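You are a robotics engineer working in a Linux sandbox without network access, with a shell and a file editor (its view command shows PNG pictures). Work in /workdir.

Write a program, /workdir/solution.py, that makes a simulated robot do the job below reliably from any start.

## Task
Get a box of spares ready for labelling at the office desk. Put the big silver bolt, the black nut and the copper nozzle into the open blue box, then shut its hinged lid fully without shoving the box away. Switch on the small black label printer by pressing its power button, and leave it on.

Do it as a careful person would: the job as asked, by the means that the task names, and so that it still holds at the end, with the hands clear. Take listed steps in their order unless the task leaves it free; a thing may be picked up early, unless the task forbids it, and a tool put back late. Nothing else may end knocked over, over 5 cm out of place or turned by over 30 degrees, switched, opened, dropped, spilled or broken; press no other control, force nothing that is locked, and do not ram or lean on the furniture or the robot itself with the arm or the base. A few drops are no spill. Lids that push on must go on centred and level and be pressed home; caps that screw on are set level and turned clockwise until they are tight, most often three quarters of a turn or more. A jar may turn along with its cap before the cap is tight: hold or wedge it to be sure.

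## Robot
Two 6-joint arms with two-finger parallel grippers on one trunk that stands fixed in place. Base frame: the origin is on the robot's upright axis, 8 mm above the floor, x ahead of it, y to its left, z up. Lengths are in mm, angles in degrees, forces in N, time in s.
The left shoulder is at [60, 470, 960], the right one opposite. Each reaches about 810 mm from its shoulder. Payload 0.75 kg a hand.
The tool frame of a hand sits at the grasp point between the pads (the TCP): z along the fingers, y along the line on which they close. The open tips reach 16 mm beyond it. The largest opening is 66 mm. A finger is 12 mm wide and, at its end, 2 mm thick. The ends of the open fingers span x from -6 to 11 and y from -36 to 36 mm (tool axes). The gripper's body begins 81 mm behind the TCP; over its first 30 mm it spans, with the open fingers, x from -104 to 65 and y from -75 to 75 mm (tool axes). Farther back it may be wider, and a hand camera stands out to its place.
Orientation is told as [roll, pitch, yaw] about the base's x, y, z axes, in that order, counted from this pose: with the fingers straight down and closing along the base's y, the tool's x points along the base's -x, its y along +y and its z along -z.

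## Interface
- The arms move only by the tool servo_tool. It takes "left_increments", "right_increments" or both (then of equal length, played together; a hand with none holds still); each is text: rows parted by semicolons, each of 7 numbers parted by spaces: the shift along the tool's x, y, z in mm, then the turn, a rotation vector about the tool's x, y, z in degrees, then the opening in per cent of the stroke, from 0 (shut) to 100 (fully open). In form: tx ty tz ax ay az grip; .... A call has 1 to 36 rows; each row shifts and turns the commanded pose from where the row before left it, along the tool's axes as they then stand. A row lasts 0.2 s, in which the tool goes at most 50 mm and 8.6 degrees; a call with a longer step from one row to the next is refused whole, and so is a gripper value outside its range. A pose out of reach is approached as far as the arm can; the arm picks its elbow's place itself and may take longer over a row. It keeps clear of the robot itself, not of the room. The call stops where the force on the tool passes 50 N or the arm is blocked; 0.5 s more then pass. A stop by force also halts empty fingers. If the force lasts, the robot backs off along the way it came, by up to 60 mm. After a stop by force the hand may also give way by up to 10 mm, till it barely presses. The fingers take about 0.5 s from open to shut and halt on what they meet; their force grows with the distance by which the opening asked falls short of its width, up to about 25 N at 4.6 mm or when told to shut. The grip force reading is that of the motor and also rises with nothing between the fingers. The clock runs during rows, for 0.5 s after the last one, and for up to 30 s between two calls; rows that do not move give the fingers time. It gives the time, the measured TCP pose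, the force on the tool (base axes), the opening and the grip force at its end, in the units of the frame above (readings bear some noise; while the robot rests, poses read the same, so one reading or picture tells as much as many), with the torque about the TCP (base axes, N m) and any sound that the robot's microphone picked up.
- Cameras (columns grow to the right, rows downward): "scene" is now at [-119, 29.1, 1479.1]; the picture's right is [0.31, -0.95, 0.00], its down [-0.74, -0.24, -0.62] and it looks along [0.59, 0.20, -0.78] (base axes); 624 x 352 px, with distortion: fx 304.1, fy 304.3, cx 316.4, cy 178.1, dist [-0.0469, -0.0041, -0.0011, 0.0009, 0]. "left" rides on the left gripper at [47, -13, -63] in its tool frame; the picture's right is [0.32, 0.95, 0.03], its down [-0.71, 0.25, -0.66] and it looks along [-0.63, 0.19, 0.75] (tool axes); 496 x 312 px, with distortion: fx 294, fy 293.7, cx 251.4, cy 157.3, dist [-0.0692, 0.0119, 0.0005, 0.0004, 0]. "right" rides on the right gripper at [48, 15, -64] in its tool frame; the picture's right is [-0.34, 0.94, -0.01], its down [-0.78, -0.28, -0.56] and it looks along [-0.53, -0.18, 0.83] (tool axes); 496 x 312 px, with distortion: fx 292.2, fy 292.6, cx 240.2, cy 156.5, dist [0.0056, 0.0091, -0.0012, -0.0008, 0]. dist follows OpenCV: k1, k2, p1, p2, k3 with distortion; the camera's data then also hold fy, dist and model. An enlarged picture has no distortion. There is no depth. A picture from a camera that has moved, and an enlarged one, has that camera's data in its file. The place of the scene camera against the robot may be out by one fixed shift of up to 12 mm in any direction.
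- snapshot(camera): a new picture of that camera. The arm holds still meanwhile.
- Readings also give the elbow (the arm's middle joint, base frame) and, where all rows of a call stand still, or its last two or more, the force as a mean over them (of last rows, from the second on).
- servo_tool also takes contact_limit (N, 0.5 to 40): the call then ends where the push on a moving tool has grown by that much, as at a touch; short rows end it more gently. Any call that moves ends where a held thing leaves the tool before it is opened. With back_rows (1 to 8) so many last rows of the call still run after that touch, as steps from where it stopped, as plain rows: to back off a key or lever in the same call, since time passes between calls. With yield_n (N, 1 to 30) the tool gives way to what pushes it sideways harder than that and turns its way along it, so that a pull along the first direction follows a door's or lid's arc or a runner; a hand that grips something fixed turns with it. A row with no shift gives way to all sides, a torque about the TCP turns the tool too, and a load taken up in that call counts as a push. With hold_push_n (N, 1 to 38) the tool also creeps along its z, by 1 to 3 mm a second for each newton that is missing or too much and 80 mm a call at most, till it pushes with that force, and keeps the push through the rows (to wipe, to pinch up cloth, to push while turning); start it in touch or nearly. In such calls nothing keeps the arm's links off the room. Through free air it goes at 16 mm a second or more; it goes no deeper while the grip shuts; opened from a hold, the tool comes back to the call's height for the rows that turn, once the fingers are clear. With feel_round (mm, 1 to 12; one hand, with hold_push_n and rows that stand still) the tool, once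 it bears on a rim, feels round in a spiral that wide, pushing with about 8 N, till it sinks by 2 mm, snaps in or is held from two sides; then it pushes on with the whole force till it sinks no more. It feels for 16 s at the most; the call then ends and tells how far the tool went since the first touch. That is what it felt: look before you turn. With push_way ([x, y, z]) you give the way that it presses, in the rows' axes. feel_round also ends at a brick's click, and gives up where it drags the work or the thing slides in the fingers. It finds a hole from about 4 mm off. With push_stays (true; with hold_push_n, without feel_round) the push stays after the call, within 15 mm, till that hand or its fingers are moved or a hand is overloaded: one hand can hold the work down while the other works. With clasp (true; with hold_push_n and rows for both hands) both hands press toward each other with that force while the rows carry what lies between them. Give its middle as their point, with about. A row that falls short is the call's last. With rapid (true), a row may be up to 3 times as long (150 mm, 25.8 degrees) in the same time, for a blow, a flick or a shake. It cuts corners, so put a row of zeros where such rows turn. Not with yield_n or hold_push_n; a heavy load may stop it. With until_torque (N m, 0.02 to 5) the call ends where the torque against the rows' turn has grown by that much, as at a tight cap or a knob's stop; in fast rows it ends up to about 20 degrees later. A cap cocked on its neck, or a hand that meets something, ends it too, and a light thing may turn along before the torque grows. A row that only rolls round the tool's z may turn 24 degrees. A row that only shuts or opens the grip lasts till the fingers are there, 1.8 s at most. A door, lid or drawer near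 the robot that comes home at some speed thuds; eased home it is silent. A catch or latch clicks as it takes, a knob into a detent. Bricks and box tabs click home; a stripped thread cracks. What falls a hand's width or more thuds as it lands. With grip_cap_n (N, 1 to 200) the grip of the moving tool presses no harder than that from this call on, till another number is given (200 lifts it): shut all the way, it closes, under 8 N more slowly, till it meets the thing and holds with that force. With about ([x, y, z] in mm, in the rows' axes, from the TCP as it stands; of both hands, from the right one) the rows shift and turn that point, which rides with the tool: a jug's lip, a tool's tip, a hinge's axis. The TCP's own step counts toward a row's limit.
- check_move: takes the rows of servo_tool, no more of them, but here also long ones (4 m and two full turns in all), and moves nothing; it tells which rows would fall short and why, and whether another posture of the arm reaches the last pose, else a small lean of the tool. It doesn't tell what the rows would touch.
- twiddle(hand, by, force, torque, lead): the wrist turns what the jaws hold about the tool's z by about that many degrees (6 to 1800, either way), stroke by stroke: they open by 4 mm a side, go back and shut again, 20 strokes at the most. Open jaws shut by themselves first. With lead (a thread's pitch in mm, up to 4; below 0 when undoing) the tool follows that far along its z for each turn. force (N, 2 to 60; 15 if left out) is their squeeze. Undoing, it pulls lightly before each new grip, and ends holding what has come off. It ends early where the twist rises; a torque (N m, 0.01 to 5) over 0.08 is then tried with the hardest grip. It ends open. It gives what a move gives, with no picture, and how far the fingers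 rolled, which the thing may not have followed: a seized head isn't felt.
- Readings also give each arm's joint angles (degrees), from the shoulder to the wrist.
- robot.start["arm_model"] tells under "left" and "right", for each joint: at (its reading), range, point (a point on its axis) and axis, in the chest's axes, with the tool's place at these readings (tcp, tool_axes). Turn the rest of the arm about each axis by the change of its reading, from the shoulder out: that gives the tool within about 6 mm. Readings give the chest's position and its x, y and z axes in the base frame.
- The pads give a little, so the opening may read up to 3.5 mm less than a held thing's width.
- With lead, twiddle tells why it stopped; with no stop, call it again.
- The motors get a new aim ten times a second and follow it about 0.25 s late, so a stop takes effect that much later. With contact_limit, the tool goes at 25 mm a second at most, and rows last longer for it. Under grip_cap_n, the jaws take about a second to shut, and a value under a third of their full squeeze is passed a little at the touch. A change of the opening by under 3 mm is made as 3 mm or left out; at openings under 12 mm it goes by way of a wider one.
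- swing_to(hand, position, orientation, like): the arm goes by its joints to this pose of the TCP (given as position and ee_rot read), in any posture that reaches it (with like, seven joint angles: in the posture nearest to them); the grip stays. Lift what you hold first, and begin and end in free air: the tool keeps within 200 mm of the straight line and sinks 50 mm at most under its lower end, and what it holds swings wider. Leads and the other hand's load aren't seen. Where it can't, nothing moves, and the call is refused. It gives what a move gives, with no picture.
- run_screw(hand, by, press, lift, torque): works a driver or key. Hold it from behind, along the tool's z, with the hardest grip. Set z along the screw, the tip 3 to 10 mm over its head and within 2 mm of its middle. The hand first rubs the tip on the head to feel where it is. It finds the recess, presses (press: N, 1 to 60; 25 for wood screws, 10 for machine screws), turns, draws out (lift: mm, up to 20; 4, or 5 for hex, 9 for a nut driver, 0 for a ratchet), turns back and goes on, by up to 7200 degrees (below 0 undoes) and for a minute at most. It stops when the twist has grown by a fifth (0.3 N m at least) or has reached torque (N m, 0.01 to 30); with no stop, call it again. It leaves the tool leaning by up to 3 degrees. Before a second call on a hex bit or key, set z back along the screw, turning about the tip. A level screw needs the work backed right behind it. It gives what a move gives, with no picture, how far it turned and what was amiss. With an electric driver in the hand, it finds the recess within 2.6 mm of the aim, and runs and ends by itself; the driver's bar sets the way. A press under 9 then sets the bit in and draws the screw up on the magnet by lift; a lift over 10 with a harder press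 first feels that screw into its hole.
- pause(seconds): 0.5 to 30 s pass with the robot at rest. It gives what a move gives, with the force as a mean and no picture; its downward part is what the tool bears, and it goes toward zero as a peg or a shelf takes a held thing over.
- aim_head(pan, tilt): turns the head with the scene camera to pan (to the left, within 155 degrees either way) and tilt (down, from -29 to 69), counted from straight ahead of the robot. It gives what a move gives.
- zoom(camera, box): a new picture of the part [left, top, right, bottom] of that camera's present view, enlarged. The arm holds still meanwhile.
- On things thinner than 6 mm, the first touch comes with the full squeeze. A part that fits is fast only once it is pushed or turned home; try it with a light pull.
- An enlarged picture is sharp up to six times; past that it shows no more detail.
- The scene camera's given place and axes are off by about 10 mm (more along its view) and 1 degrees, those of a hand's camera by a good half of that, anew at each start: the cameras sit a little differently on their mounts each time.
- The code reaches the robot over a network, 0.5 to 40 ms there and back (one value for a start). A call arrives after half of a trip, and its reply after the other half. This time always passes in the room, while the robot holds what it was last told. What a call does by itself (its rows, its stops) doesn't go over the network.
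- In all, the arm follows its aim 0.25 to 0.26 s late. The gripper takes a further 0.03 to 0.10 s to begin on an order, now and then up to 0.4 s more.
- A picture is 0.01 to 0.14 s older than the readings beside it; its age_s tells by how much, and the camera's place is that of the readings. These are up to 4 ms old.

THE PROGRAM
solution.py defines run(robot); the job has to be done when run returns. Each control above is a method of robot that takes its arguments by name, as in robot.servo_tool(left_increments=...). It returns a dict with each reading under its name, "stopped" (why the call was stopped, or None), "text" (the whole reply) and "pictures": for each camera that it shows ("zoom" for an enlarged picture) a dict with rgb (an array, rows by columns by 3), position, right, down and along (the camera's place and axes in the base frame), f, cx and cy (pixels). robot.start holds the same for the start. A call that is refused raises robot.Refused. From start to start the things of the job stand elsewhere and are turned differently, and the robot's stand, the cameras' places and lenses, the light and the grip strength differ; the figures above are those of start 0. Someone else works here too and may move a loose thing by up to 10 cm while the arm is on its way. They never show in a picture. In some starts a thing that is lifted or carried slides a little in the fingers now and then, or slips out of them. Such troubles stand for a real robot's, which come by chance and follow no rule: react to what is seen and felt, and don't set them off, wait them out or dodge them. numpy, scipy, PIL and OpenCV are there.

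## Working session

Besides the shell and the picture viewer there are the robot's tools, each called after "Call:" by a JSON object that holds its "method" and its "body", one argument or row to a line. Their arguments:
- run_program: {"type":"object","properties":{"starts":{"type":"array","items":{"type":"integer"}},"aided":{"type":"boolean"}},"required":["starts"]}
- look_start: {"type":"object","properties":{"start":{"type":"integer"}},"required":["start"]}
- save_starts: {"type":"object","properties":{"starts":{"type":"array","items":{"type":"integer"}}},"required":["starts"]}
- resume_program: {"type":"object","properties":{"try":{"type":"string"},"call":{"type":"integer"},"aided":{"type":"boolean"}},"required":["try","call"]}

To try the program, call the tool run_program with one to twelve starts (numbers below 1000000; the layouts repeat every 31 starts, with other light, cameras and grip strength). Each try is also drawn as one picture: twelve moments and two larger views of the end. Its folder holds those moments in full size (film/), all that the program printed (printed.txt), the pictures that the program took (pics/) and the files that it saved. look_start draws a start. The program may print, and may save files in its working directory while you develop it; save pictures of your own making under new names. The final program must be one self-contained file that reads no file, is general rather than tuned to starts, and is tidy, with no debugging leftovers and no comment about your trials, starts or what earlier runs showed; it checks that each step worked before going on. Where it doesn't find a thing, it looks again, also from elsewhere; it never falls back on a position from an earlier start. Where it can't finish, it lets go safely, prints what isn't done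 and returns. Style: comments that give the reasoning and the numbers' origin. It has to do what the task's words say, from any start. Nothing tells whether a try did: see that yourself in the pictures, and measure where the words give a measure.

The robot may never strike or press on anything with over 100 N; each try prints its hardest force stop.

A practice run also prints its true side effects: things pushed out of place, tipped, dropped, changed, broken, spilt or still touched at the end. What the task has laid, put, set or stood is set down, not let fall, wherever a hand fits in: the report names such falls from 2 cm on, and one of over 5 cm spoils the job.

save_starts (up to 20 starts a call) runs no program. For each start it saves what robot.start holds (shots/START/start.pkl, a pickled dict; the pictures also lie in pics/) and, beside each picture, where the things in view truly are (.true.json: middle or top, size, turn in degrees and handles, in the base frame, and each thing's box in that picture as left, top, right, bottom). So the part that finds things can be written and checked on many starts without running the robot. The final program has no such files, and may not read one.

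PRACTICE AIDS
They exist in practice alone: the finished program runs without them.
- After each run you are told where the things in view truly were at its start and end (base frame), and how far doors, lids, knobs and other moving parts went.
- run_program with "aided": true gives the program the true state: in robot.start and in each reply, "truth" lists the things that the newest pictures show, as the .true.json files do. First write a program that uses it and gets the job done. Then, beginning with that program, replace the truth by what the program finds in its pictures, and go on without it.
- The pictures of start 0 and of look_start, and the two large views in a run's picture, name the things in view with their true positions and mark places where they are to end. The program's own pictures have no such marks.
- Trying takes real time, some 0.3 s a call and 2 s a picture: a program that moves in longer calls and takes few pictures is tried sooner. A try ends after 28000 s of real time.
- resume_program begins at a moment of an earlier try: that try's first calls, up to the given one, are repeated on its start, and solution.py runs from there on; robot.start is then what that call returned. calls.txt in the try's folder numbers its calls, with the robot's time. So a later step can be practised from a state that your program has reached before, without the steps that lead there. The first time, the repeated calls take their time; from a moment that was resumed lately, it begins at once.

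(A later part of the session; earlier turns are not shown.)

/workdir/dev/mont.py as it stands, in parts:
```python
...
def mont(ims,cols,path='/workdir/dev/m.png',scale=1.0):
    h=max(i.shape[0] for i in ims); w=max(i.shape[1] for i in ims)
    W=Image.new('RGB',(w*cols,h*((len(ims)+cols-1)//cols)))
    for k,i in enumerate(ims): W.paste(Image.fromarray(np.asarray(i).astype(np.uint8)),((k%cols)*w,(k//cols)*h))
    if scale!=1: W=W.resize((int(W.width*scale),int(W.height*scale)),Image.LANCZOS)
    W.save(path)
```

Call:
{"method": "run_program", "body": {
  "starts": [28,4,24,1,23,16],
  "aided": true
}}

```text
start 28: the program ran to its end; ended at 328 s after 248 calls; force stops 0; side effects: none; picture: runs/015_start28/film.png
truly, at the start (base frame, mm): hex bolt middle [441.0, 0.0, 765.0], turned -172.0 degrees; lunch box middle [526.0, 242.0, 770.0], turned 24.0 degrees; hex nut middle [374.0, 99.0, 758.0], turned -93.0 degrees; gas nozzle middle [555.0, 20.0, 781.0], turned -17.0 degrees; lunch box lid middle [485.0, 337.0, 852.0], turned to 105.0 degrees (shut 0.0, open 105.0); label printer power button middle [578.0, -202.0, 833.0], slid to -0.0 (shut 0.0, open 2.0); delivery note middle [268.0, 351.0, 751.0], its own corners [[139.0, 350.0, 750.0], [225.0, 230.0, 750.0], [396.0, 352.0, 750.0], [310.0, 472.0, 750.0]], 100% lying open; label printer middle [672.0, -187.0, 815.0], turned -103.0 degrees
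truly, at the end (base frame, mm): hex bolt middle [526.0, 243.0, 769.0], turned -135.0 degrees; lunch box middle [527.0, 242.0, 770.0], turned 24.0 degrees; hex nut middle [480.0, 257.0, 761.0], turned 14.0 degrees; gas nozzle middle [579.0, 225.0, 765.0], turned -51.0 degrees; lunch box lid middle [528.0, 239.0, 812.0], turned to -0.0 degrees (shut 0.0, open 105.0); label printer power button middle [585.0, -204.0, 833.0], slid to -0.0 (shut 0.0, open 2.0)
truly, parts that move: lunch box lid turns from 0 (shut) to 105 (open) degrees: 105 at the start, -0 to 105 on the way, -0 at the end; label printer power button slides from 0 (shut) to 2 (open) mm: -0 at the start, -0 to 1.1 on the way, -0 at the end
Setback: the printer's lamp is dark
Setback: the printer's lamp is dark
Setback: the printer's lamp is dark

start 4: the program ran to its end; ended at 216 s after 154 calls; force stops 0; side effects: none; picture: runs/015_start4/film.png
truly, at the start (base frame, mm): hex bolt middle [289.0, -146.0, 763.0], turned 54.0 degrees; lunch box middle [468.0, -337.0, 770.0], turned 179.0 degrees; hex nut middle [385.0, -30.0, 755.0], turned -132.0 degrees; gas nozzle middle [236.0, -410.0, 778.0], turned -104.0 degrees; lunch box lid middle [467.0, -457.0, 865.0], turned to 105.0 degrees (shut 0.0, open 105.0); label printer middle [308.0, -600.0, 812.0], turned -89.0 degrees
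truly, at the end (base frame, mm): lunch box middle [468.0, -337.0, 770.0], turned 179.0 degrees; lunch box lid middle [468.0, -335.0, 819.0], turned to -0.0 degrees (shut 0.0, open 105.0); label printer power button middle [221.0, -637.0, 830.0], slid to -0.0 (shut 0.0, open 2.0); label printer middle [308.0, -600.0, 812.0], turned -89.0 degrees
truly, parts that move: lunch box lid turns from 0 (shut) to 105 (open) degrees: 105 at the start, -0 to 105 on the way, -0 at the end; label printer power button slides from 0 (shut) to 2 (open) mm: -0 at the start, -0 to 0.8 on the way, -0 at the end

start 24: the program ran to its end; ended at 33 s after 22 calls; force stops 0; side effects: none; picture: runs/015_start24/film.png
truly, at the start (base frame, mm): hex bolt middle [509.0, -119.0, 764.0], turned -132.0 degrees; lunch box middle [591.0, 53.0, 770.0], turned -63.0 degrees; hex nut middle [304.0, 124.0, 756.0], turned 177.0 degrees; gas nozzle middle [580.0, -201.0, 780.0], turned -122.0 degrees; lunch box lid middle [694.0, 105.0, 861.0], turned to 105.0 degrees (shut 0.0, open 105.0); label printer power button middle [711.0, -237.0, 831.0], slid to -0.0 (shut 0.0, open 2.0); delivery note middle [308.0, 289.0, 749.0], its own corners [[180.0, 288.0, 748.0], [266.0, 168.0, 748.0], [436.0, 291.0, 748.0], [350.0, 411.0, 748.0]], 100% lying open
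truly, at the end (base frame, mm): hex bolt middle [509.0, -119.0, 764.0], turned -132.0 degrees; lunch box middle [591.0, 53.0, 770.0], turned -63.0 degrees; hex nut middle [304.0, 124.0, 756.0], turned 177.0 degrees; gas nozzle middle [580.0, -201.0, 780.0], turned -122.0 degrees; lunch box lid middle [694.0, 105.0, 861.0], turned to 105.0 degrees (shut 0.0, open 105.0)
truly, parts that move: lunch box lid turns from 0 (shut) to 105 (open) degrees: 105 at the start, 105 to 105 on the way, 105 at the end; label printer power button slides from 0 (shut) to 2 (open) mm: -0 at the start, -0 to -0 on the way, -0 at the end
([job.attempt(job.pack, part, tries=5) for part in job.world.parts]):
            ~~~~~~~~~~~^^^^^^^^^^^^^^^^^^^^^^^^^
  File "solution.py", line 1768, in attempt
    step(*arguments)
    ~~~~^^^^^^^^^^^^
  File "solution.py", line 1998, in g
    try: r = f(*a, **k)
             ~^^^^^^^^^
  File "solution.py", line 1876, in pack
    grip = self.choose_grip(part, nearer_hands(world.box.origin))
  File "solution.py", line 1811, in choose_grip
    spots = planner.on_desk(part, self.overview)
                                  ^^^^^^^^^^^^^
AttributeError: 'Job' object has no attribute 'overview'

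start 1: the program ran to its end; ended at 147 s after 100 calls; force stops 0; side effects: none; picture: runs/015_start1/film.png
truly, at the start (base frame, mm): hex bolt middle [372.0, 42.0, 759.0], turned -127.0 degrees; lunch box middle [490.0, 217.0, 763.0], turned 137.0 degrees; hex nut middle [352.0, 296.0, 750.0], turned 171.0 degrees; gas nozzle middle [470.0, 83.0, 770.0], turned -111.0 degrees; lunch box lid middle [416.0, 137.0, 849.0], turned to 105.0 degrees (shut 0.0, open 105.0); label printer power button middle [624.0, -161.0, 825.0], slid to -0.0 (shut 0.0, open 2.0); label printer middle [669.0, -79.0, 807.0], turned -51.0 degrees; delivery note middle [132.0, 390.0, 743.0], its own corners [[4.0, 375.0, 742.0], [103.0, 265.0, 742.0], [259.0, 405.0, 742.0], [161.0, 515.0, 742.0]], 100% lying open
truly, at the end (base frame, mm): hex bolt middle [501.0, 230.0, 762.0], turned -44.0 degrees; lunch box middle [490.0, 217.0, 763.0], turned 137.0 degrees; hex nut middle [496.0, 166.0, 754.0], turned 122.0 degrees; gas nozzle middle [470.0, 83.0, 770.0], turned -111.0 degrees; lunch box lid middle [416.0, 137.0, 849.0], turned to 105.0 degrees (shut 0.0, open 105.0); delivery note middle [132.0, 390.0, 743.0], its own corners [[4.0, 375.0, 742.0], [103.0, 265.0, 742.0], [259.0, 405.0, 742.0], [161.0, 515.0, 742.0]], 100% lying open
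truly, parts that move: lunch box lid turns from 0 (shut) to 105 (open) degrees: 105 at the start, 105 to 105 on the way, 105 at the end; label printer power button slides from 0 (shut) to 2 (open) mm: -0 at the start, -0 to -0 on the way, -0 at the end
Setback: no free way for the left hand
Setback: no free way for the left hand
([job.attempt(job.pack, part, tries=5) for part in job.world.parts]):
            ~~~~~~~~~~~^^^^^^^^^^^^^^^^^^^^^^^^^
  File "solution.py", line 1768, in attempt
    step(*arguments)
    ~~~~^^^^^^^^^^^^
  File "solution.py", line 1998, in g
    try: r = f(*a, **k)
             ~^^^^^^^^^
  File "solution.py", line 1876, in pack
    grip = self.choose_grip(part, nearer_hands(world.box.origin))
  File "solution.py", line 1811, in choose_grip
    spots = planner.on_desk(part, self.overview)
                                  ^^^^^^^^^^^^^
AttributeError: 'Job' object has no attribute 'overview'

start 23: the program ran to its end; ended at 417 s after 314 calls; force stops 0; side effects: none; picture: runs/015_start23/film.png
truly, at the start (base frame, mm): hex bolt middle [203.0, -606.0, 775.0], turned -95.0 degrees; lunch box middle [424.0, -756.0, 779.0], turned -141.0 degrees; hex nut middle [415.0, -528.0, 767.0], turned -126.0 degrees; gas nozzle middle [182.0, -731.0, 791.0], turned 16.0 degrees; lunch box lid middle [491.0, -840.0, 864.0], turned to 105.0 degrees (shut 0.0, open 105.0); delivery note middle [552.0, -425.0, 759.0], its own corners [[539.0, -297.0, 759.0], [427.0, -394.0, 759.0], [565.0, -552.0, 759.0], [677.0, -455.0, 759.0]], 100% lying open
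truly, at the end (base frame, mm): lunch box middle [425.0, -757.0, 779.0], turned -141.0 degrees; lunch box lid middle [423.0, -755.0, 823.0], turned to -0.0 degrees (shut 0.0, open 105.0); label printer power button middle [61.0, -887.0, 842.0], slid to -0.0 (shut 0.0, open 2.0); label printer middle [53.0, -980.0, 824.0], turned 153.0 degrees; shop drawing middle [529.0, -1000.0, 759.0], its own corners [[526.0, -1182.0, 759.0], [701.0, -942.0, 759.0], [531.0, -819.0, 759.0], [357.0, -1059.0, 759.0]], 100% lying open
truly, parts that move: lunch box lid turns from 0 (shut) to 105 (open) degrees: 105 at the start, -0 to 105 on the way, -0 at the end; label printer power button slides from 0 (shut) to 2 (open) mm: -0 at the start, -0 to 1.1 on the way, -0 at the end
Setback: the printer's lamp is dark
Setback: the printer's lamp is dark
Setback: the printer's lamp is dark

start 16: the program ran to its end; ended at 428 s after 308 calls; force stops 0; side effects: none; picture: runs/015_start16/film.png
truly, at the start (base frame, mm): hex bolt middle [369.0, 2.0, 765.0], turned -67.0 degrees; lunch box middle [498.0, 174.0, 770.0], turned 153.0 degrees; hex nut middle [282.0, 235.0, 758.0], turned -85.0 degrees; gas nozzle middle [436.0, -11.0, 781.0], turned 45.0 degrees; lunch box lid middle [450.0, 81.0, 853.0], turned to 105.0 degrees (shut 0.0, open 105.0); label printer power button middle [584.0, -70.0, 833.0], slid to -0.0 (shut 0.0, open 2.0); label printer middle [676.0, -54.0, 815.0], turned -102.0 degrees; stack of paper middle [470.0, 574.0, 762.0], turned -135.0 degrees; delivery note middle [175.0, 380.0, 751.0], its own corners [[47.0, 376.0, 750.0], [135.0, 258.0, 750.0], [303.0, 384.0, 750.0], [215.0, 502.0, 750.0]], 100% lying open
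truly, at the end (base frame, mm): lunch box middle [497.0, 174.0, 770.0], turned 153.0 degrees; lunch box lid middle [498.0, 176.0, 813.0], turned to -0.0 degrees (shut 0.0, open 105.0); label printer power button middle [602.0, -79.0, 833.0], slid to -0.0 (shut 0.0, open 2.0)
truly, parts that move: lunch box lid turns from 0 (shut) to 105 (open) degrees: 105 at the start, -0 to 105 on the way, -0 at the end; label printer power button slides from 0 (shut) to 2 (open) mm: -0 at the start, -0 to 1 on the way, -0 at the end
Setback: no free way for the left hand
Setback: no free way for the left hand
Setback: no free way for the left hand
Setback: the bolt is not in the box yet
Setback: no free way for the left hand
Setback: the printer's lamp is dark
Setback: the printer's lamp is dark
```

```bash
cd /workdir; for s in 28 4 23 16; do echo == $s; grep -E 'lamp|EVENT|pressed|astray|plan |SETB' runs/015_start$s/log.txt | cut -c1-100 | awk '/astray/{printf "%s:%s:%s ",$1,substr($4,1,1),$6; next}{print}' | sed 's/  */ /g'; done
```

```text
== 28
 19 18 plan left c11+5 tilt 23/23 drop 2 [539. 242. 3. 43. 0.]
 36 60 plan left c5+8 tilt 30/30 drop 0 [530. 252. 3. 45. 0.]
49:l:0.000 50:s:0.000 60 86 plan left c4+10 tilt 0/20 drop 5 [483. 264. 3. 167. 0.]
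 63 90 plan left c3+10 tilt 0/20 drop 5 [483. 263. 3. 167. 0.]
80:l:0.000 81:s:0.000 91 121 plan left c6+41 tilt 40/31 drop 13 [576. 239. 3. 47. 0.]
 95 136 plan left c5+41 tilt 40/31 drop 13 [575. 239. 3. 47. 0.]
106:l:0.000 107:s:0.000 129:l:0.016 130:s:0.028 140:l:0.000 141:s:0.000 148 206 EVENT servo_tool None click
149 207 pressed True
175 256 lamp False 0.0
193 271 EVENT servo_tool None click
194 272 pressed True
200 278 lamp False 0.28034312
200 278 SETBACK in switch_on the printer's lamp is dark
203 280 lamp False 0.54965955
218 293 EVENT servo_tool None click
219 294 pressed True
222 298 lamp False 0.0
222 298 SETBACK in switch_on the printer's lamp is dark
224 299 lamp False 0.0
238 311 EVENT servo_tool None click
239 313 pressed True
243 317 lamp False 0.29738244
243 317 SETBACK in switch_on the printer's lamp is dark
== 4
 18 12 plan right c2+3 tilt 0/24 drop 3 [ 468. -385. 4. 178. 0.]
 28 49 plan right c-0+3 tilt 0/24 drop 3 [ 461. -370. 4. 178. 0.]
37:r:0.000 38:s:0.000 46 71 plan right c5+4 tilt 0/10 drop 3 [ 505. -302. 4. 120. 0.]
 48 74 plan right c3+4 tilt 0/10 drop 3 [ 505. -302. 4. 120. 0.]
62:r:0.000 63:s:0.000 74 107 plan right c3+1 tilt 20/20 drop 0 [ 419. -317. 4. 20. 0.]
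 76 112 plan right c1+1 tilt 20/20 drop 0 [ 391. -317. 4. -30. 0.]
86:r:0.000 87:s:0.002 105:r:0.000 106:s:0.001 115:r:0.001 116:s:0.000 124 173 EVENT servo_tool None click
125 174 pressed True
133 190 lamp False 0.0
146 201 EVENT servo_tool None click
147 203 pressed True
150 207 lamp True 5.0778933
== 23
113 151 plan right c42+5 tilt 20/23 drop 2 [ 431. -765. 3. 31. 0.]
116 158 plan right c41+5 tilt 20/23 drop 2 [ 431. -765. 3. 31. 0.]
129:r:0.000 130:s:0.000 141 187 plan right c4+11 tilt 0/12 drop 3 [ 372. -755. 3. -150. 0.]
143 194 plan right c3+11 tilt 0/12 drop 3 [ 372. -755. 3. -150. 0.]
156:r:0.000 157:s:0.000 170 231 plan right c0+3 tilt 0/0 drop 0 [ 432. -706. 3. -120. 0.]
173 235 plan right c4+27 tilt 30/41 drop 16 [ 432. -706. 3. 11. 0.]
184:r:0.000 185:s:0.001 199:r:0.023 200:s:0.009 209:r:0.000 210:s:0.000 223 317 EVENT servo_tool None click
224 319 pressed True
235 334 lamp False 0.0
251 348 EVENT servo_tool None click
252 349 pressed True
257 357 lamp False 0.0
257 357 SETBACK in switch_on the printer's lamp is dark
259 360 lamp False 0.22271255
277 375 EVENT servo_tool None click
278 377 pressed True
284 385 lamp False 0.0
284 385 SETBACK in switch_on the printer's lamp is dark
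287 390 lamp False 0.0
305 405 EVENT servo_tool None click
306 406 pressed True
310 413 lamp False 0.0
310 413 SETBACK in switch_on the printer's lamp is dark
== 16
 21 20 plan left c9+4 tilt 12/0 drop 1 [497. 177. 3. 179. 0.]
 33 59 plan left c5+4 tilt 12/0 drop 1 [505. 186. 3. 179. 0.]
 43 70 SETBACK in put no free way for the left hand
 43 70 SETBACK in put no free way for the left hand
 43 70 SETBACK in put no free way for the left hand
 53 97 SETBACK in pack the bolt is not in the box yet
 55 97 plan left c5+4 tilt 12/0 drop 1 [505. 186. 3. 179. 0.]
 60 102 plan left c5+4 tilt 12/0 drop 1 [505. 187. 3. 179. 0.]
71:l:0.000 72:s:0.000 86 134 plan left c4+7 tilt 0/10 drop 3 [525. 142. 3. -60. 0.]
 89 140 plan left c2+7 tilt 0/10 drop 3 [524. 142. 3. -60. 0.]
101:l:0.000 102:s:0.000 116 172 plan left c8+45 tilt 40/23 drop 14 [ 450. 215. 3. -112. 0.]
120 189 plan left c8+45 tilt 40/23 drop 14 [ 450. 216. 3. -112. 0.]
129 212 SETBACK in put no free way for the left hand
134:l:0.000 135:s:0.020 160:l:0.000 161:s:0.032 170:l:0.000 171:s:0.000 177 281 EVENT servo_tool None click
178 282 pressed True
206 333 lamp False 0.0
231 354 pressed False
237 360 lamp False 0.0
237 360 SETBACK in switch_on the printer's lamp is dark
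240 362 lamp False 0.0
266 383 pressed False
270 387 lamp False 0.0
270 387 SETBACK in switch_on the printer's lamp is dark
274 391 lamp False 0.0
296 409 EVENT servo_tool None click
297 410 pressed True
303 416 lamp True 4.731632
```

```bash
cd /workdir; python dev/show.py 4 28:179,200,203,222 4:136..138,150 23:238..240,257,259,310 16:209..211,303; sed -n '/206 .*lamp/,/231 .*pressed/p' runs/015_start16/log.txt | cut -c1-150 | sed 's/label printer power//; s/yaw None tilt None//'
```

```text
206   333     lamp False 0.0
207   335     grip right 0.0
211   339       at [-6.1  4.5 -0.3] F [-10.6 -12.6   6.5]
212   340       at [-4.6  2.5  0.9] F [ 13.7  21.9 -12.3]
213   340       at [-5.3  0.8  0.6] F [3.9 5.5 1.4]
213   340     reach True [559.1 -66.1 840.5] off [ 0.6 -0.5  0.6] F [3.9 5.5 1.4]
214   341       at [-5.3  0.5  0.7] F [-3.6 -5.6  4. ]
215   342       at [-4.3 -0.7 -1.4] F [-12.5 -19.7   7.6]
216   342       at [-2.4  0.5 -0.5] F [-14.3 -20.    8.3]
217   343       at [-1.1  1.2  0.4] F [ -9.8 -11.7   6.8]
218   344       at [-0.2  0.6  0.9] F [-5.7 -6.2  5.4]
219   345       at [0.6 0.3 0.6] F [-15.8 -19.1   8.6]
220   346       at [ 0.5  0.4 -0.6] F [-14.  -15.8   8.5]
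221   346       at [ 0.5  0.4 -0.6] F [-14.2 -16.5   7.8]
222   347       at [0.7 0.9 0.3] F [-13.8 -12.9   6.9]
222   347    TRUTH  button [584.0, -70.0, 833.0] -> [584.0, -70.0, 833.0]  0.2
223   348       at [ 1.3  0.2 -0.9] F [-9.8 -5.9  5.9]
223   348    TRUTH  button [584.0, -70.0, 833.0] -> [584.0, -70.0, 833.0]  0.3
224   348       at [ 1.4  0.5 -1.1] F [-8.8 -2.1  5.1]
224   348    TRUTH  button [584.0, -70.0, 833.0] -> [584.0, -70.0, 833.0]  0.5
225   349       at [ 1.4  0.8 -1.3] F [-15.2 -11.    6.4]
225   349    TRUTH  button [584.0, -70.0, 833.0] -> [587.0, -71.0, 836.0]  0.4
225   349    TRUTH label printer [676.0, -54.0, 815.0] -> [679.0, -54.0, 816.0] yaw -102.0 tilt 1 
226   350       at [ 4.6 -0.   2.3] F [-10.   -6.1  -4.6]
226   350    TRUTH  button [587.0, -71.0, 836.0] -> [588.0, -72.0, 833.0]  0.5
227   351       at [ 5.  -0.4 -1.2] F [-8.8 -4.9  6.2]
227   351    TRUTH  button [588.0, -72.0, 833.0] -> [590.0, -72.0, 835.0]  0.2
227   351    TRUTH label printer [680.0, -54.0, 815.0] -> [682.0, -55.0, 816.0] yaw -101.0 tilt 1 
228   352       at [ 7.8 -1.8  0.6] F [-9.8 -5.4 -4.7]
228   352    TRUTH  button [590.0, -72.0, 835.0] -> [591.0, -73.0, 835.0]  0.4
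229   352       at [ 8.6 -2.6  0.9] F [-10.6  -6.5  -5.3]
229   352    TRUTH  button [591.0, -73.0, 835.0] -> [593.0, -74.0, 833.0]  0.2
229   352    TRUTH label printer [683.0, -55.0, 816.0] -> [685.0, -55.0, 815.0] yaw -100.0 tilt 0 
230   353       at [ 9.8 -2.5 -0.9] F [-18.1 -18.6   6.7]
230   353    TRUTH  button [593.0, -74.0, 833.0] -> [592.0, -74.0, 833.0]  -0.0
231   354       at [-22.2   4.7  -0.5] F [ 14.6  21.7 -11.9]
231   354     pressed False
```

View /workdir/dev/m.png

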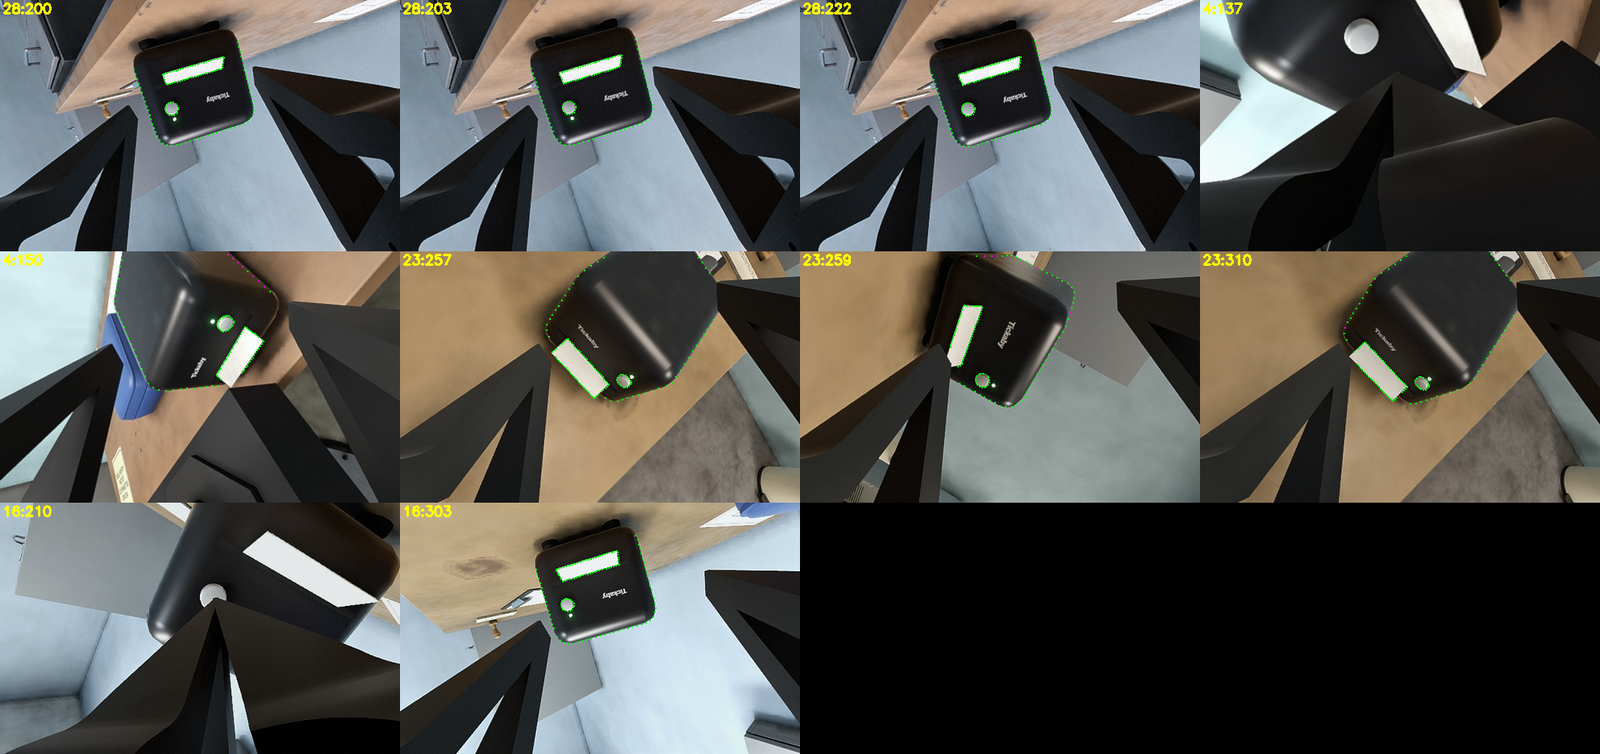

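```bash
cd /workdir; cat > dev/lamp.py <<'E'
import sys,pickle,numpy as np,cv2,glob
sys.path.insert(0,'/workdir/dev'); from mont import mont
ims=[]
for run,n,(x,y) in (('28',200,(174,119)),('28',222,(172,119)),('4',150,(212,70)),('23',257,(232,126)),('23',259,(193,134)),('16',303,(170,113))):
    d=f'/workdir/runs/015_start{run}'
    P=dict(zip([int(l.split()[0]) for l in open(d+'/calls.txt') if 'zoom' in l],sorted(glob.glob(d+'/pics/*_zoom.png'),key=lambda p:int(p.split('/')[-1].split('_')[0]))))
    im=cv2.imread(P[n])[...,::-1]; x=int(x*1.24); y=int(y*1.24); c=im[y-20:y+21,x-20:x+21]
    k=c[14:27,14:27].astype(int); i=np.unravel_index(k[...,1].argmax(),k.shape[:2]); print(run,n,'peak',k[i],'bg',np.median(k.reshape(-1,3),0),'sum',(k-np.median(k.reshape(-1,3),0)).sum((0,1)))
    ims.append(cv2.resize(c,None,fx=5,fy=5,interpolation=cv2.INTER_NEAREST))
mont(ims,6)
E
python dev/lamp.py; grep -n "solution.py" /dev/null; ls runs/015_start16; sed -n '/^ 33 /,/^ 53 /p' runs/015_start16/log.txt | cut -c1-150
```

```text
28 200 peak [243 255 247] bg [22. 44. 27.] sum [5511. 4682. 5536.]
28 222 peak [249 250 255] bg [21. 21. 25.] sum [2384. 2391. 2439.]
4 150 peak [241 255 245] bg [33. 66. 36.] sum [5119. 3901. 5157.]
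23 257 peak [242 248 235] bg [33. 48. 24.] sum [8452. 7232. 8379.]
23 259 peak [234 238 230] bg [17. 35. 16.] sum [4975. 4226. 4854.]
16 303 peak [241 255 246] bg [33. 59. 36.] sum [3004. 2640. 3120.]
calls.txt
film
film.png
log.txt
marks.pkl
pics
printed.txt
solution.py
 33    59     + bolt  L v1.00 m0.92 d0.92 c0.68 z0.9 [368   3 755 113   0] s0.953 tied err [-1.1  1.1  4.8]
 33    59     plan left c5+4 tilt 12/0 drop 1 [505. 186.   3. 179.   0.]
 33    59 pick bolt
 36    62 last_look left bolt
 37    62     + bolt  L v0.89 m0.90 d0.96 c0.62 z0.6 [368   3 755 113   0] s0.953 tied err [-1.3  1.2  4.8]
 41    67     reach True [363.6   8.5 777.3] off [-1.1  2.3 -1.7] F [ 1.7 -1.9  3.9]
 42    68     grip left 19.1
 43    70 put bolt
 43    70   SETBACK in put no free way for the left hand
 43    70 put bolt
 43    70   SETBACK in put no free way for the left hand
 43    70 put bolt
 43    70   SETBACK in put no free way for the left hand
 51    94     reach True [363.6   8.5 778.3] off [1.8 1.5 0.1] F [  7.6 -11.5 -10.4]
 51    94    TRUTH hex bolt [370.0, 1.0, 770.0] -> [374.0, 2.0, 765.0] yaw -64.0 tilt 0 
 53    97   SETBACK in pack the bolt is not in the box yet
```

View /workdir/dev/m.png

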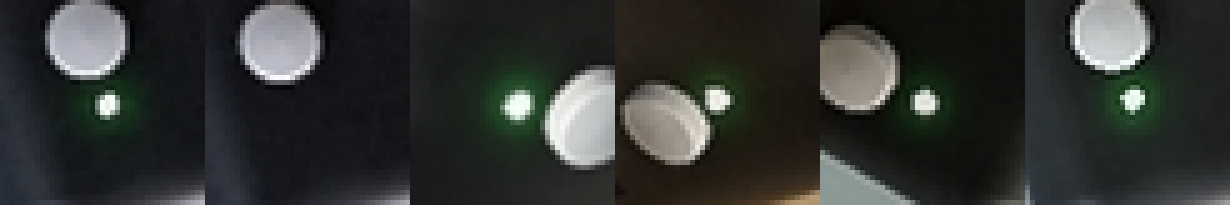

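```bash
cd /workdir; ls -la runs/015_*/d.pkl; tail -5 dev/zdebug.py; grep -E "SETB|plan |inspect|search" runs/015_start1/log.txt | cut -c1-120; grep -vE "TRUTH" runs/015_start23/log.txt | head -90 | cut -c1-125
```

```text
    try: _run(R())
    except Exception: log(traceback.format_exc()); print(traceback.format_exc()[-600:])
    log('end cpu', time.process_time())
    if not getattr(robot, 'replay', False): pickle.dump(D, open('d.pkl', 'wb'))
    pickle.dump({v.no: v.marks for v in views}, open('marks.pkl', 'wb'))
 18    15     plan left c4+5 tilt 10/10 drop -0 [485. 244.   3. 135.   0.]
 18    15 inspect left bolt 
 35    60     plan left c0+5 tilt 10/10 drop 0 [502. 225.   3. 135.   0.]
 46    72   SETBACK in put no free way for the left hand
 46    72   SETBACK in put no free way for the left hand
 58   100 inspect left box 
 69   110     plan left c6+7 tilt 0/20 drop 6 [498. 164.   3. 150.   0.]
 69   110 inspect left nut 
 72   116     plan left c3+7 tilt 0/20 drop 6 [498. 163.   3. 150.   0.]
 91   138 inspect left box 
100   147     plan left c73+29 tilt 60/26 drop 14 [440. 216.   3. 109.   0.]
  3     0 park left  
  5     6 park right  
  8    10     ? box S v1.00 m0.89 d0.40 c0.85 z3.0 [ 435.6 -769.7  219.9] | S v1.00 m0.89 d0.40 c0.85 z0.4 [ 438.3 -774.3  22
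  9    10     ? box S v0.91 m0.92 d0.40 c0.86 z0.3 [ 435.4 -769.7  220.1] | S v0.91 m0.92 d0.40 c0.86 z0.2 [ 434.4 -767.4  22
  9    10     + box  S v0.91 m0.92 d0.40 c0.86 z0.3 [ 435 -770  748  220  104] s0.995 new err [ 11.4 -13.7 -11. ]
 10    10     ? printer S v0.38 m0.61 d0.40 c-0.11 z0.8 [ 583.8 -907.7  315.4] | S v0.38 m0.61 d0.40 c-0.11 z0.8 [ 583.8 -907
 11    10     ? printer S v0.52 m0.77 d0.40 c-0.12 z2.5 [ 347.1 -656.6  310.2] | S v0.38 m0.78 d0.40 c-0.10 z1.0 [ 525.3 -880
 11    10 search printer  
 11    10 park left  
 12    19 park right  
 14    20     ? printer S v1.00 m0.44 d0.68 c-0.47 z0.5 [ 800.  -601.   319.3] | S v1.00 m0.47 d0.40 c-0.47 z0.2 [ 772.7 -597
 15    20     ? printer S v0.96 m0.58 d0.40 c-0.44 z0.5 [ 636.2 -612.7   49.8] | S v0.96 m0.47 d0.39 c-0.45 z1.4 [ 654.5 -622
 16    20     ? printer S v1.00 m0.55 d0.40 c-0.53 z0.7 [ 735.7 -592.3  319.7] | S v1.00 m0.51 d0.40 c-0.53 z0.3 [ 753.6 -607
 17    20     ? printer S v1.00 m0.50 d0.40 c-0.51 z0.4 [ 756.2 -594.   319.6] | S v1.00 m0.48 d0.40 c-0.51 z0.5 [ 751.8 -590
 18    20     ? printer S v0.38 m0.76 d0.40 c-0.08 z0.2 [ 542.2 -918.2  503.7] | S v0.38 m0.78 d0.40 c-0.08 z0.5 [ 559.2 -925
 19    20     ? printer S v0.53 m0.84 d0.40 c-0.12 z2.4 [ 337.7 -643.9  309.7] | S v0.36 m0.86 d0.40 c-0.03 z0.3 [ 349.3 -650
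 20    20     ? printer S v0.78 m0.94 d0.96 c0.74 z1.1 [  52.3 -980.2  153.3] | S v0.78 m0.94 d0.40 c0.74 z0.9 [  51.4 -982.8
 21    20     ? printer S v0.75 m0.97 d0.99 c0.73 z1.3 [  52.  -977.3  153.3] | S v0.75 m0.95 d0.40 c0.73 z1.2 [  50.7 -977.5
 21    20     + printer  S v0.75 m0.97 d0.99 c0.73 z1.3 [  52 -977  769  153    0] s1.001 new err [-1.   2.8 10.2]
 22    20     ? bolt S v1.00 m0.75 d0.40 c0.35 z1.7 [ 619.5 -605.3  224.4] | S v1.00 m0.73 d0.40 c0.36 z1.4 [ 619.5 -606.4  2
 23    20     ? bolt S v1.00 m0.69 d0.58 c0.36 z1.0 [ 615.5 -610.7  223.9] | S v1.00 m0.69 d0.40 c0.36 z1.1 [ 618.7 -613.6   
 24    20     ? bolt S v1.00 m0.72 d0.40 c0.35 z1.4 [ 619.6 -616.2  585.2] | S v1.00 m0.70 d0.40 c0.34 z1.8 [ 618.8 -617.5  4
 24    20 search bolt  
 24    20 park left  
 25    36 park right  
 28    38     ? bolt S v0.77 m0.82 d0.40 c0.32 z1.1 [ 663.9 -553.7   55.1] | S v0.63 m0.90 d0.40 c0.24 z1.2 [ 424.9 -964.3   
 29    38     ? bolt S v1.00 m0.75 d0.69 c0.35 z2.1 [ 619.1 -618.5  224.6] | S v1.00 m0.67 d0.40 c0.25 z1.8 [ 690.5 -534.7   
 30    38     ? bolt S v0.63 m0.95 d0.40 c0.17 z0.3 [ 426.4 -969.3   59.2] | S v0.55 m0.85 d0.40 c0.27 z1.2 [ 418.9 -972.8  2
 31    38     ? bolt S v0.86 m0.78 d0.63 c0.42 z1.4 [ 617.3 -606.9  224.1] | S v0.92 m0.72 d0.40 c0.35 z1.0 [ 618.8 -614.6   
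 32    38     ? bolt S v1.00 m0.70 d0.56 c0.39 z1.3 [ 617.9 -607.2  224.4] | S v1.00 m0.70 d0.40 c0.35 z1.3 [ 617.4 -609.9   
 33    38     ? bolt S v1.00 m0.60 d0.58 c0.31 z0.5 [ 516.1 -480.3  316.3] | S v1.00 m0.54 d0.54 c0.26 z1.4 [ 518.5 -480.7  3
 34    38     ? bolt S v1.00 m0.50 d0.64 c0.12 z0.7 [ 494.1 -453.6  129.2] | S v1.00 m0.51 d0.40 c0.26 z1.2 [ 518.4 -483.3  3
 35    38     ? bolt S v1.00 m0.49 d0.31 c0.20 z0.3 [ 545.  -335.4  141.2] | S v1.00 m0.37 d0.30 c0.32 z1.1 [ 586.4 -273.   1
 36    38     ? bolt S v0.55 m0.95 d0.40 c0.18 z1.3 [ 410.8 -988.9  227.5] | S v0.62 m0.90 d0.40 c0.23 z1.3 [ 425.2 -963.5   
 37    38     ? bolt S v0.65 m0.94 d0.40 c0.18 z0.2 [ 425.7 -970.4   59.2] | S v0.58 m0.92 d0.40 c0.20 z1.2 [ 425.4 -964.5  4
 38    38     ? bolt S v0.64 m0.94 d0.40 c0.15 z0.2 [ 426.1 -969.6   59.3] | S v0.62 m0.87 d0.40 c0.23 z0.4 [ 421.1 -977.7   
 39    38     ? bolt S v1.00 m0.44 d0.10 c0.23 z0.2 [ -45.6 -770.7  412.4] | S v1.00 m0.33 d0.21 c0.31 z0.7 [ -46.2 -768.3   
 40    38     ? bolt S v0.82 m0.78 d0.72 c0.47 z0.7 [ 730.4 -644.4  320.3] | S v0.62 m0.91 d0.40 c0.23 z1.2 [ 425.2 -964.2   
 41    38     ? bolt S v1.00 m0.74 d0.40 c0.35 z1.3 [ 619.3 -615.6  224.8] | S v1.00 m0.72 d0.40 c0.35 z1.0 [ 619.  -615.3   
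 42    38     ? bolt S v0.63 m0.94 d0.40 c0.17 z0.3 [ 426.3 -969.4   59.2] | S v0.58 m0.94 d0.40 c0.20 z1.2 [ 425.5 -964.2  4
 43    38     ? bolt S v0.58 m0.92 d0.40 c0.19 z1.4 [ 425.6 -964.    59.4] | S v0.60 m0.83 d0.40 c0.21 z0.3 [ 419.  -980.6  2
 44    38     ? bolt S v0.63 m0.96 d0.40 c0.18 z0.3 [ 426.3 -969.5   59.2] | S v0.60 m0.77 d0.72 c0.31 z0.5 [ 414.9 -983.2  4
 45    38     ? bolt S v0.79 m0.71 d0.40 c0.26 z1.7 [ 776.6 -934.5  223.8] | S v1.00 m0.59 d0.40 c0.32 z1.0 [ 789.3 -918.7   
 46    38     ? bolt S v0.61 m0.96 d0.40 c0.20 z0.4 [ 412.7 -987.9  227.4] | S v0.61 m0.92 d0.40 c0.24 z1.3 [ 424.7 -964.2   
 47    38     ? bolt S v0.66 m0.91 d0.40 c0.20 z0.8 [ 424.9 -972.6  419.2] | S v0.66 m0.90 d0.40 c0.20 z0.8 [ 424.9 -972.7   
 48    38     ? bolt S v0.63 m0.95 d0.40 c0.15 z0.2 [ 425.8 -969.1   59.2] | S v0.56 m0.96 d0.40 c0.17 z0.1 [ 412.6 -987.1  2
 50    64     ? box R v0.93 m0.93 d0.40 c0.74 z0.9 [ 423.3 -757.5  218.4] | R v0.86 m0.51 d0.40 c0.75 z1.5 [ 476.  -790.8  12
 50    64     + box  R v0.93 m0.93 d0.40 c0.74 z0.9 [ 425 -756  761  220  105] s0.963 tied err [1.  0.4 1.8]
 53    68     + box  R v0.86 m0.95 d0.40 c0.83 z0.6 [ 421 -752  760  220  105] s0.962 tied err [-2.9  4.   1.1]
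 56    72     + box  R v0.91 m0.92 d0.40 c0.86 z0.4 [ 422 -753  759  220  105] s0.963 tied err [-2.4  2.8  0.1]
 61    78     ? bolt R v1.00 m0.38 d0.40 c0.19 z0.5 [ 615.8 -914.7  316.5] | R v1.00 m0.38 d0.40 c0.13 z0.3 [ 620.5 -990.5  2
 62    78     ? bolt R v0.55 m0.79 d0.68 c0.39 z2.4 [ 701.9 -742.5  146. ] | R v0.58 m0.77 d0.40 c0.33 z2.4 [ 702.8 -748.5  3
 66    84     ? bolt R v0.70 m0.81 d0.40 c0.14 z3.8 [  420.2 -1070.1   325.5] | R v0.52 m0.84 d0.40 c0.07 z3.6 [  408.  -1006
 67    84     ? bolt R v0.39 m0.82 d0.40 c0.07 z4.7 [  407.1 -1003.2    57.4] | R v0.39 m0.82 d0.40 c0.07 z4.7 [  407.1 -1003
 68    84     ? bolt R v0.56 m0.78 d0.52 c0.09 z4.6 [  422.4 -1072.    326.1] | R v0.37 m0.82 d0.40 c0.07 z4.7 [  407.8 -1002
 73    94     ? bolt R v0.76 m0.60 d0.40 c0.15 z1.9 [ 438.8 -973.9   55.3] | R v0.90 m0.50 d0.40 c0.23 z0.7 [ 440.9 -965.7  4
 74    94     ? bolt R v0.50 m0.64 d0.82 c0.07 z0.5 [  407.1 -1013.8   234. ] | R v0.85 m0.44 d0.93 c0.25 z1.4 [ 440.3 -966.7
 76   100     ? bolt R v1.00 m0.87 d0.85 c0.38 z0.9 [ 201.2 -602.8   85.1] | R v1.00 m0.82 d0.86 c0.36 z1.4 [ 201.1 -598.5  4
 77   100     ? bolt R v1.00 m0.92 d0.95 c0.35 z1.0 [ 201.1 -602.9   85.3] | R v1.00 m0.92 d0.95 c0.35 z1.0 [ 201.1 -602.9  4
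 77   100     + bolt  R v1.00 m0.92 d0.95 c0.35 z1.0 [ 201 -603  760   85    0] s1.053 new err [-1.9  3.1  0.6]
 78   100     ? nut S v1.00 m0.97 d0.94 c0.81 z1.2 [ 412.2 -525.4   23.8] | S v1.00 m0.97 d0.93 c0.81 z1.2 [ 412.2 -525.4  20
 79   100     ? nut S v1.00 m0.97 d0.94 c0.89 z1.4 [ 411.3 -525.4   24.5] | S v1.00 m0.96 d0.93 c0.89 z1.4 [ 411.3 -525.4  20
 79   100     + nut up S v1.00 m0.97 d0.94 c0.89 z1.4 [ 411 -525  760   24    0] s1.082 new err [-3.7  2.6  1. ]
 80   100     ? nozzle S v0.00 m0.00 d0.40 c-0.00 z0.0 [ 421.2 -682.4  224. ] | S v0.00 m0.00 d0.40 c-0.00 z0.0 [ 353.5 -738.
 80   100 search nozzle  
 80   100 park left  
 81   107 park right  
 83   112     ? nozzle S v0.55 m0.92 d0.40 c-0.35 z0.4 [ 420.  -987.6  413.2] | S v0.60 m0.84 d0.40 c-0.37 z0.2 [ 435.2 -967.
 84   112     ? nozzle S v0.72 m0.77 d0.40 c-0.36 z0.3 [ 435.3 -967.1  233.6] | S v0.65 m0.74 d0.40 c-0.33 z0.2 [ 437.9 -963.
 85   112     ? nozzle S v0.67 m0.72 d0.40 c-0.31 z0.3 [ 439.5 -962.   233.3] | S v0.71 m0.69 d0.40 c-0.33 z0.3 [ 437.9 -964.
 86   112     ? nozzle S v1.00 m0.67 d0.40 c-0.50 z3.4 [ 683.7 -557.6  228.8] | S v1.00 m0.60 d0.40 c-0.50 z3.4 [ 655.5 -590.
 87   112     ? nozzle S v1.00 m0.64 d0.40 c-0.50 z3.3 [ 635.8 -612.7  229.3] | S v1.00 m0.62 d0.40 c-0.50 z3.2 [ 607.5 -645.
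 88   112     ? nozzle S v1.00 m0.67 d0.40 c-0.50 z3.2 [ 632.8 -615.9  228.4] | S v1.00 m0.66 d0.40 c-0.50 z3.2 [ 609.  -643.
 89   112     ? nozzle S v0.28 m0.39 d0.40 c-0.09 z0.1 [ 414.  -213.2  180. ] | S v0.28 m0.36 d0.40 c-0.09 z0.1 [ 411.  -212.
 90   112     ? nozzle S v0.76 m0.77 d0.40 c-0.38 z3.3 [ 634.5 -614.5  229.4] | S v0.84 m0.63 d0.68 c-0.46 z2.3 [ 423.5 -983.
 91   112     ? nozzle S v1.00 m0.66 d0.40 c-0.50 z3.2 [ 612.8 -638.7  409.3] | S v1.00 m0.65 d0.40 c-0.50 z3.3 [ 624.3 -625.
 92   112     ? nozzle S v0.63 m0.72 d0.40 c-0.30 z0.4 [ 440.2 -960.4  233.5] | S v0.68 m0.70 d0.40 c-0.33 z0.8 [ 437.7 -963.
 93   112     ? nozzle S v0.00 m0.00 d0.40 c-0.00 z0.0 [ 349.3 -741.7   36. ] | S v0.00 m0.00 d0.40 c-0.00 z0.0 [ 349.3 -741.
 94   112     ? nozzle S v0.64 m0.77 d0.40 c-0.29 z0.2 [ 441.  -959.7  233.7] | S v0.73 m0.71 d0.40 c-0.36 z0.3 [ 436.  -966.
 95   112     ? nozzle S v0.64 m0.74 d0.40 c-0.34 z0.7 [ 436.8 -965.9  233.7] | S v0.65 m0.72 d0.40 c-0.32 z0.4 [ 439.2 -962.
 96   112     ? nozzle S v0.63 m0.72 d0.40 c-0.30 z0.4 [ 439.5 -961.4  233.5] | S v0.63 m0.72 d0.40 c-0.30 z0.4 [ 439.4 -961.
 97   112     ? nozzle S v0.78 m0.71 d0.40 c-0.43 z3.2 [ 605.9 -647.5   49.4] | S v1.00 m0.68 d0.40 c-0.50 z3.3 [ 627.4 -622.
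 98   112     ? nozzle S v1.00 m0.68 d0.40 c-0.50 z3.3 [ 658.5 -586.2  228.4] | S v1.00 m0.67 d0.40 c-0.50 z3.3 [ 637.4 -610.
 99   112     ? nozzle S v1.00 m0.66 d0.40 c-0.50 z3.2 [ 636.6 -611.6  228.8] | S v1.00 m0.66 d0.40 c-0.50 z3.4 [ 657.4 -587.
100   112     ? nozzle S v0.76 m0.72 d0.40 c-0.36 z0.3 [ 435.2 -967.2  233.4] | S v0.63 m0.75 d0.40 c-0.35 z0.5 [ 436.  -965.
101   112     ? nozzle S v0.65 m0.72 d0.40 c-0.30 z0.5 [ 440.1 -961.3  233.4] | S v0.75 m0.70 d0.40 c-0.37 z0.5 [ 435.  -968.
102   112     ? nozzle S v0.64 m0.73 d0.40 c-0.28 z0.6 [ 441.7 -959.2  233.2] | S v0.85 m0.62 d0.74 c-0.46 z2.7 [ 422.5 -984.
106   142     ? nozzle R v1.00 m0.53 d0.40 c-0.50 z1.8 [  406.1 -1056.9   326.2] | R v1.00 m0.53 d0.40 c-0.50 z1.8 [  406.2 -
107   142     ? nozzle R v1.00 m0.56 d0.40 c-0.50 z1.5 [  405.7 -1056.6   325.3] | R v1.00 m0.56 d0.40 c-0.50 z1.5 [  405.7 -
112   151     ? nozzle R v0.59 m0.89 d0.40 c0.51 z0.8 [ 179.5 -729.7  151.9] | R v0.58 m0.86 d0.40 c0.54 z0.8 [ 179.5 -730.  ls: cannot access 'runs/015_*/d.pkl': No such file or directory
```

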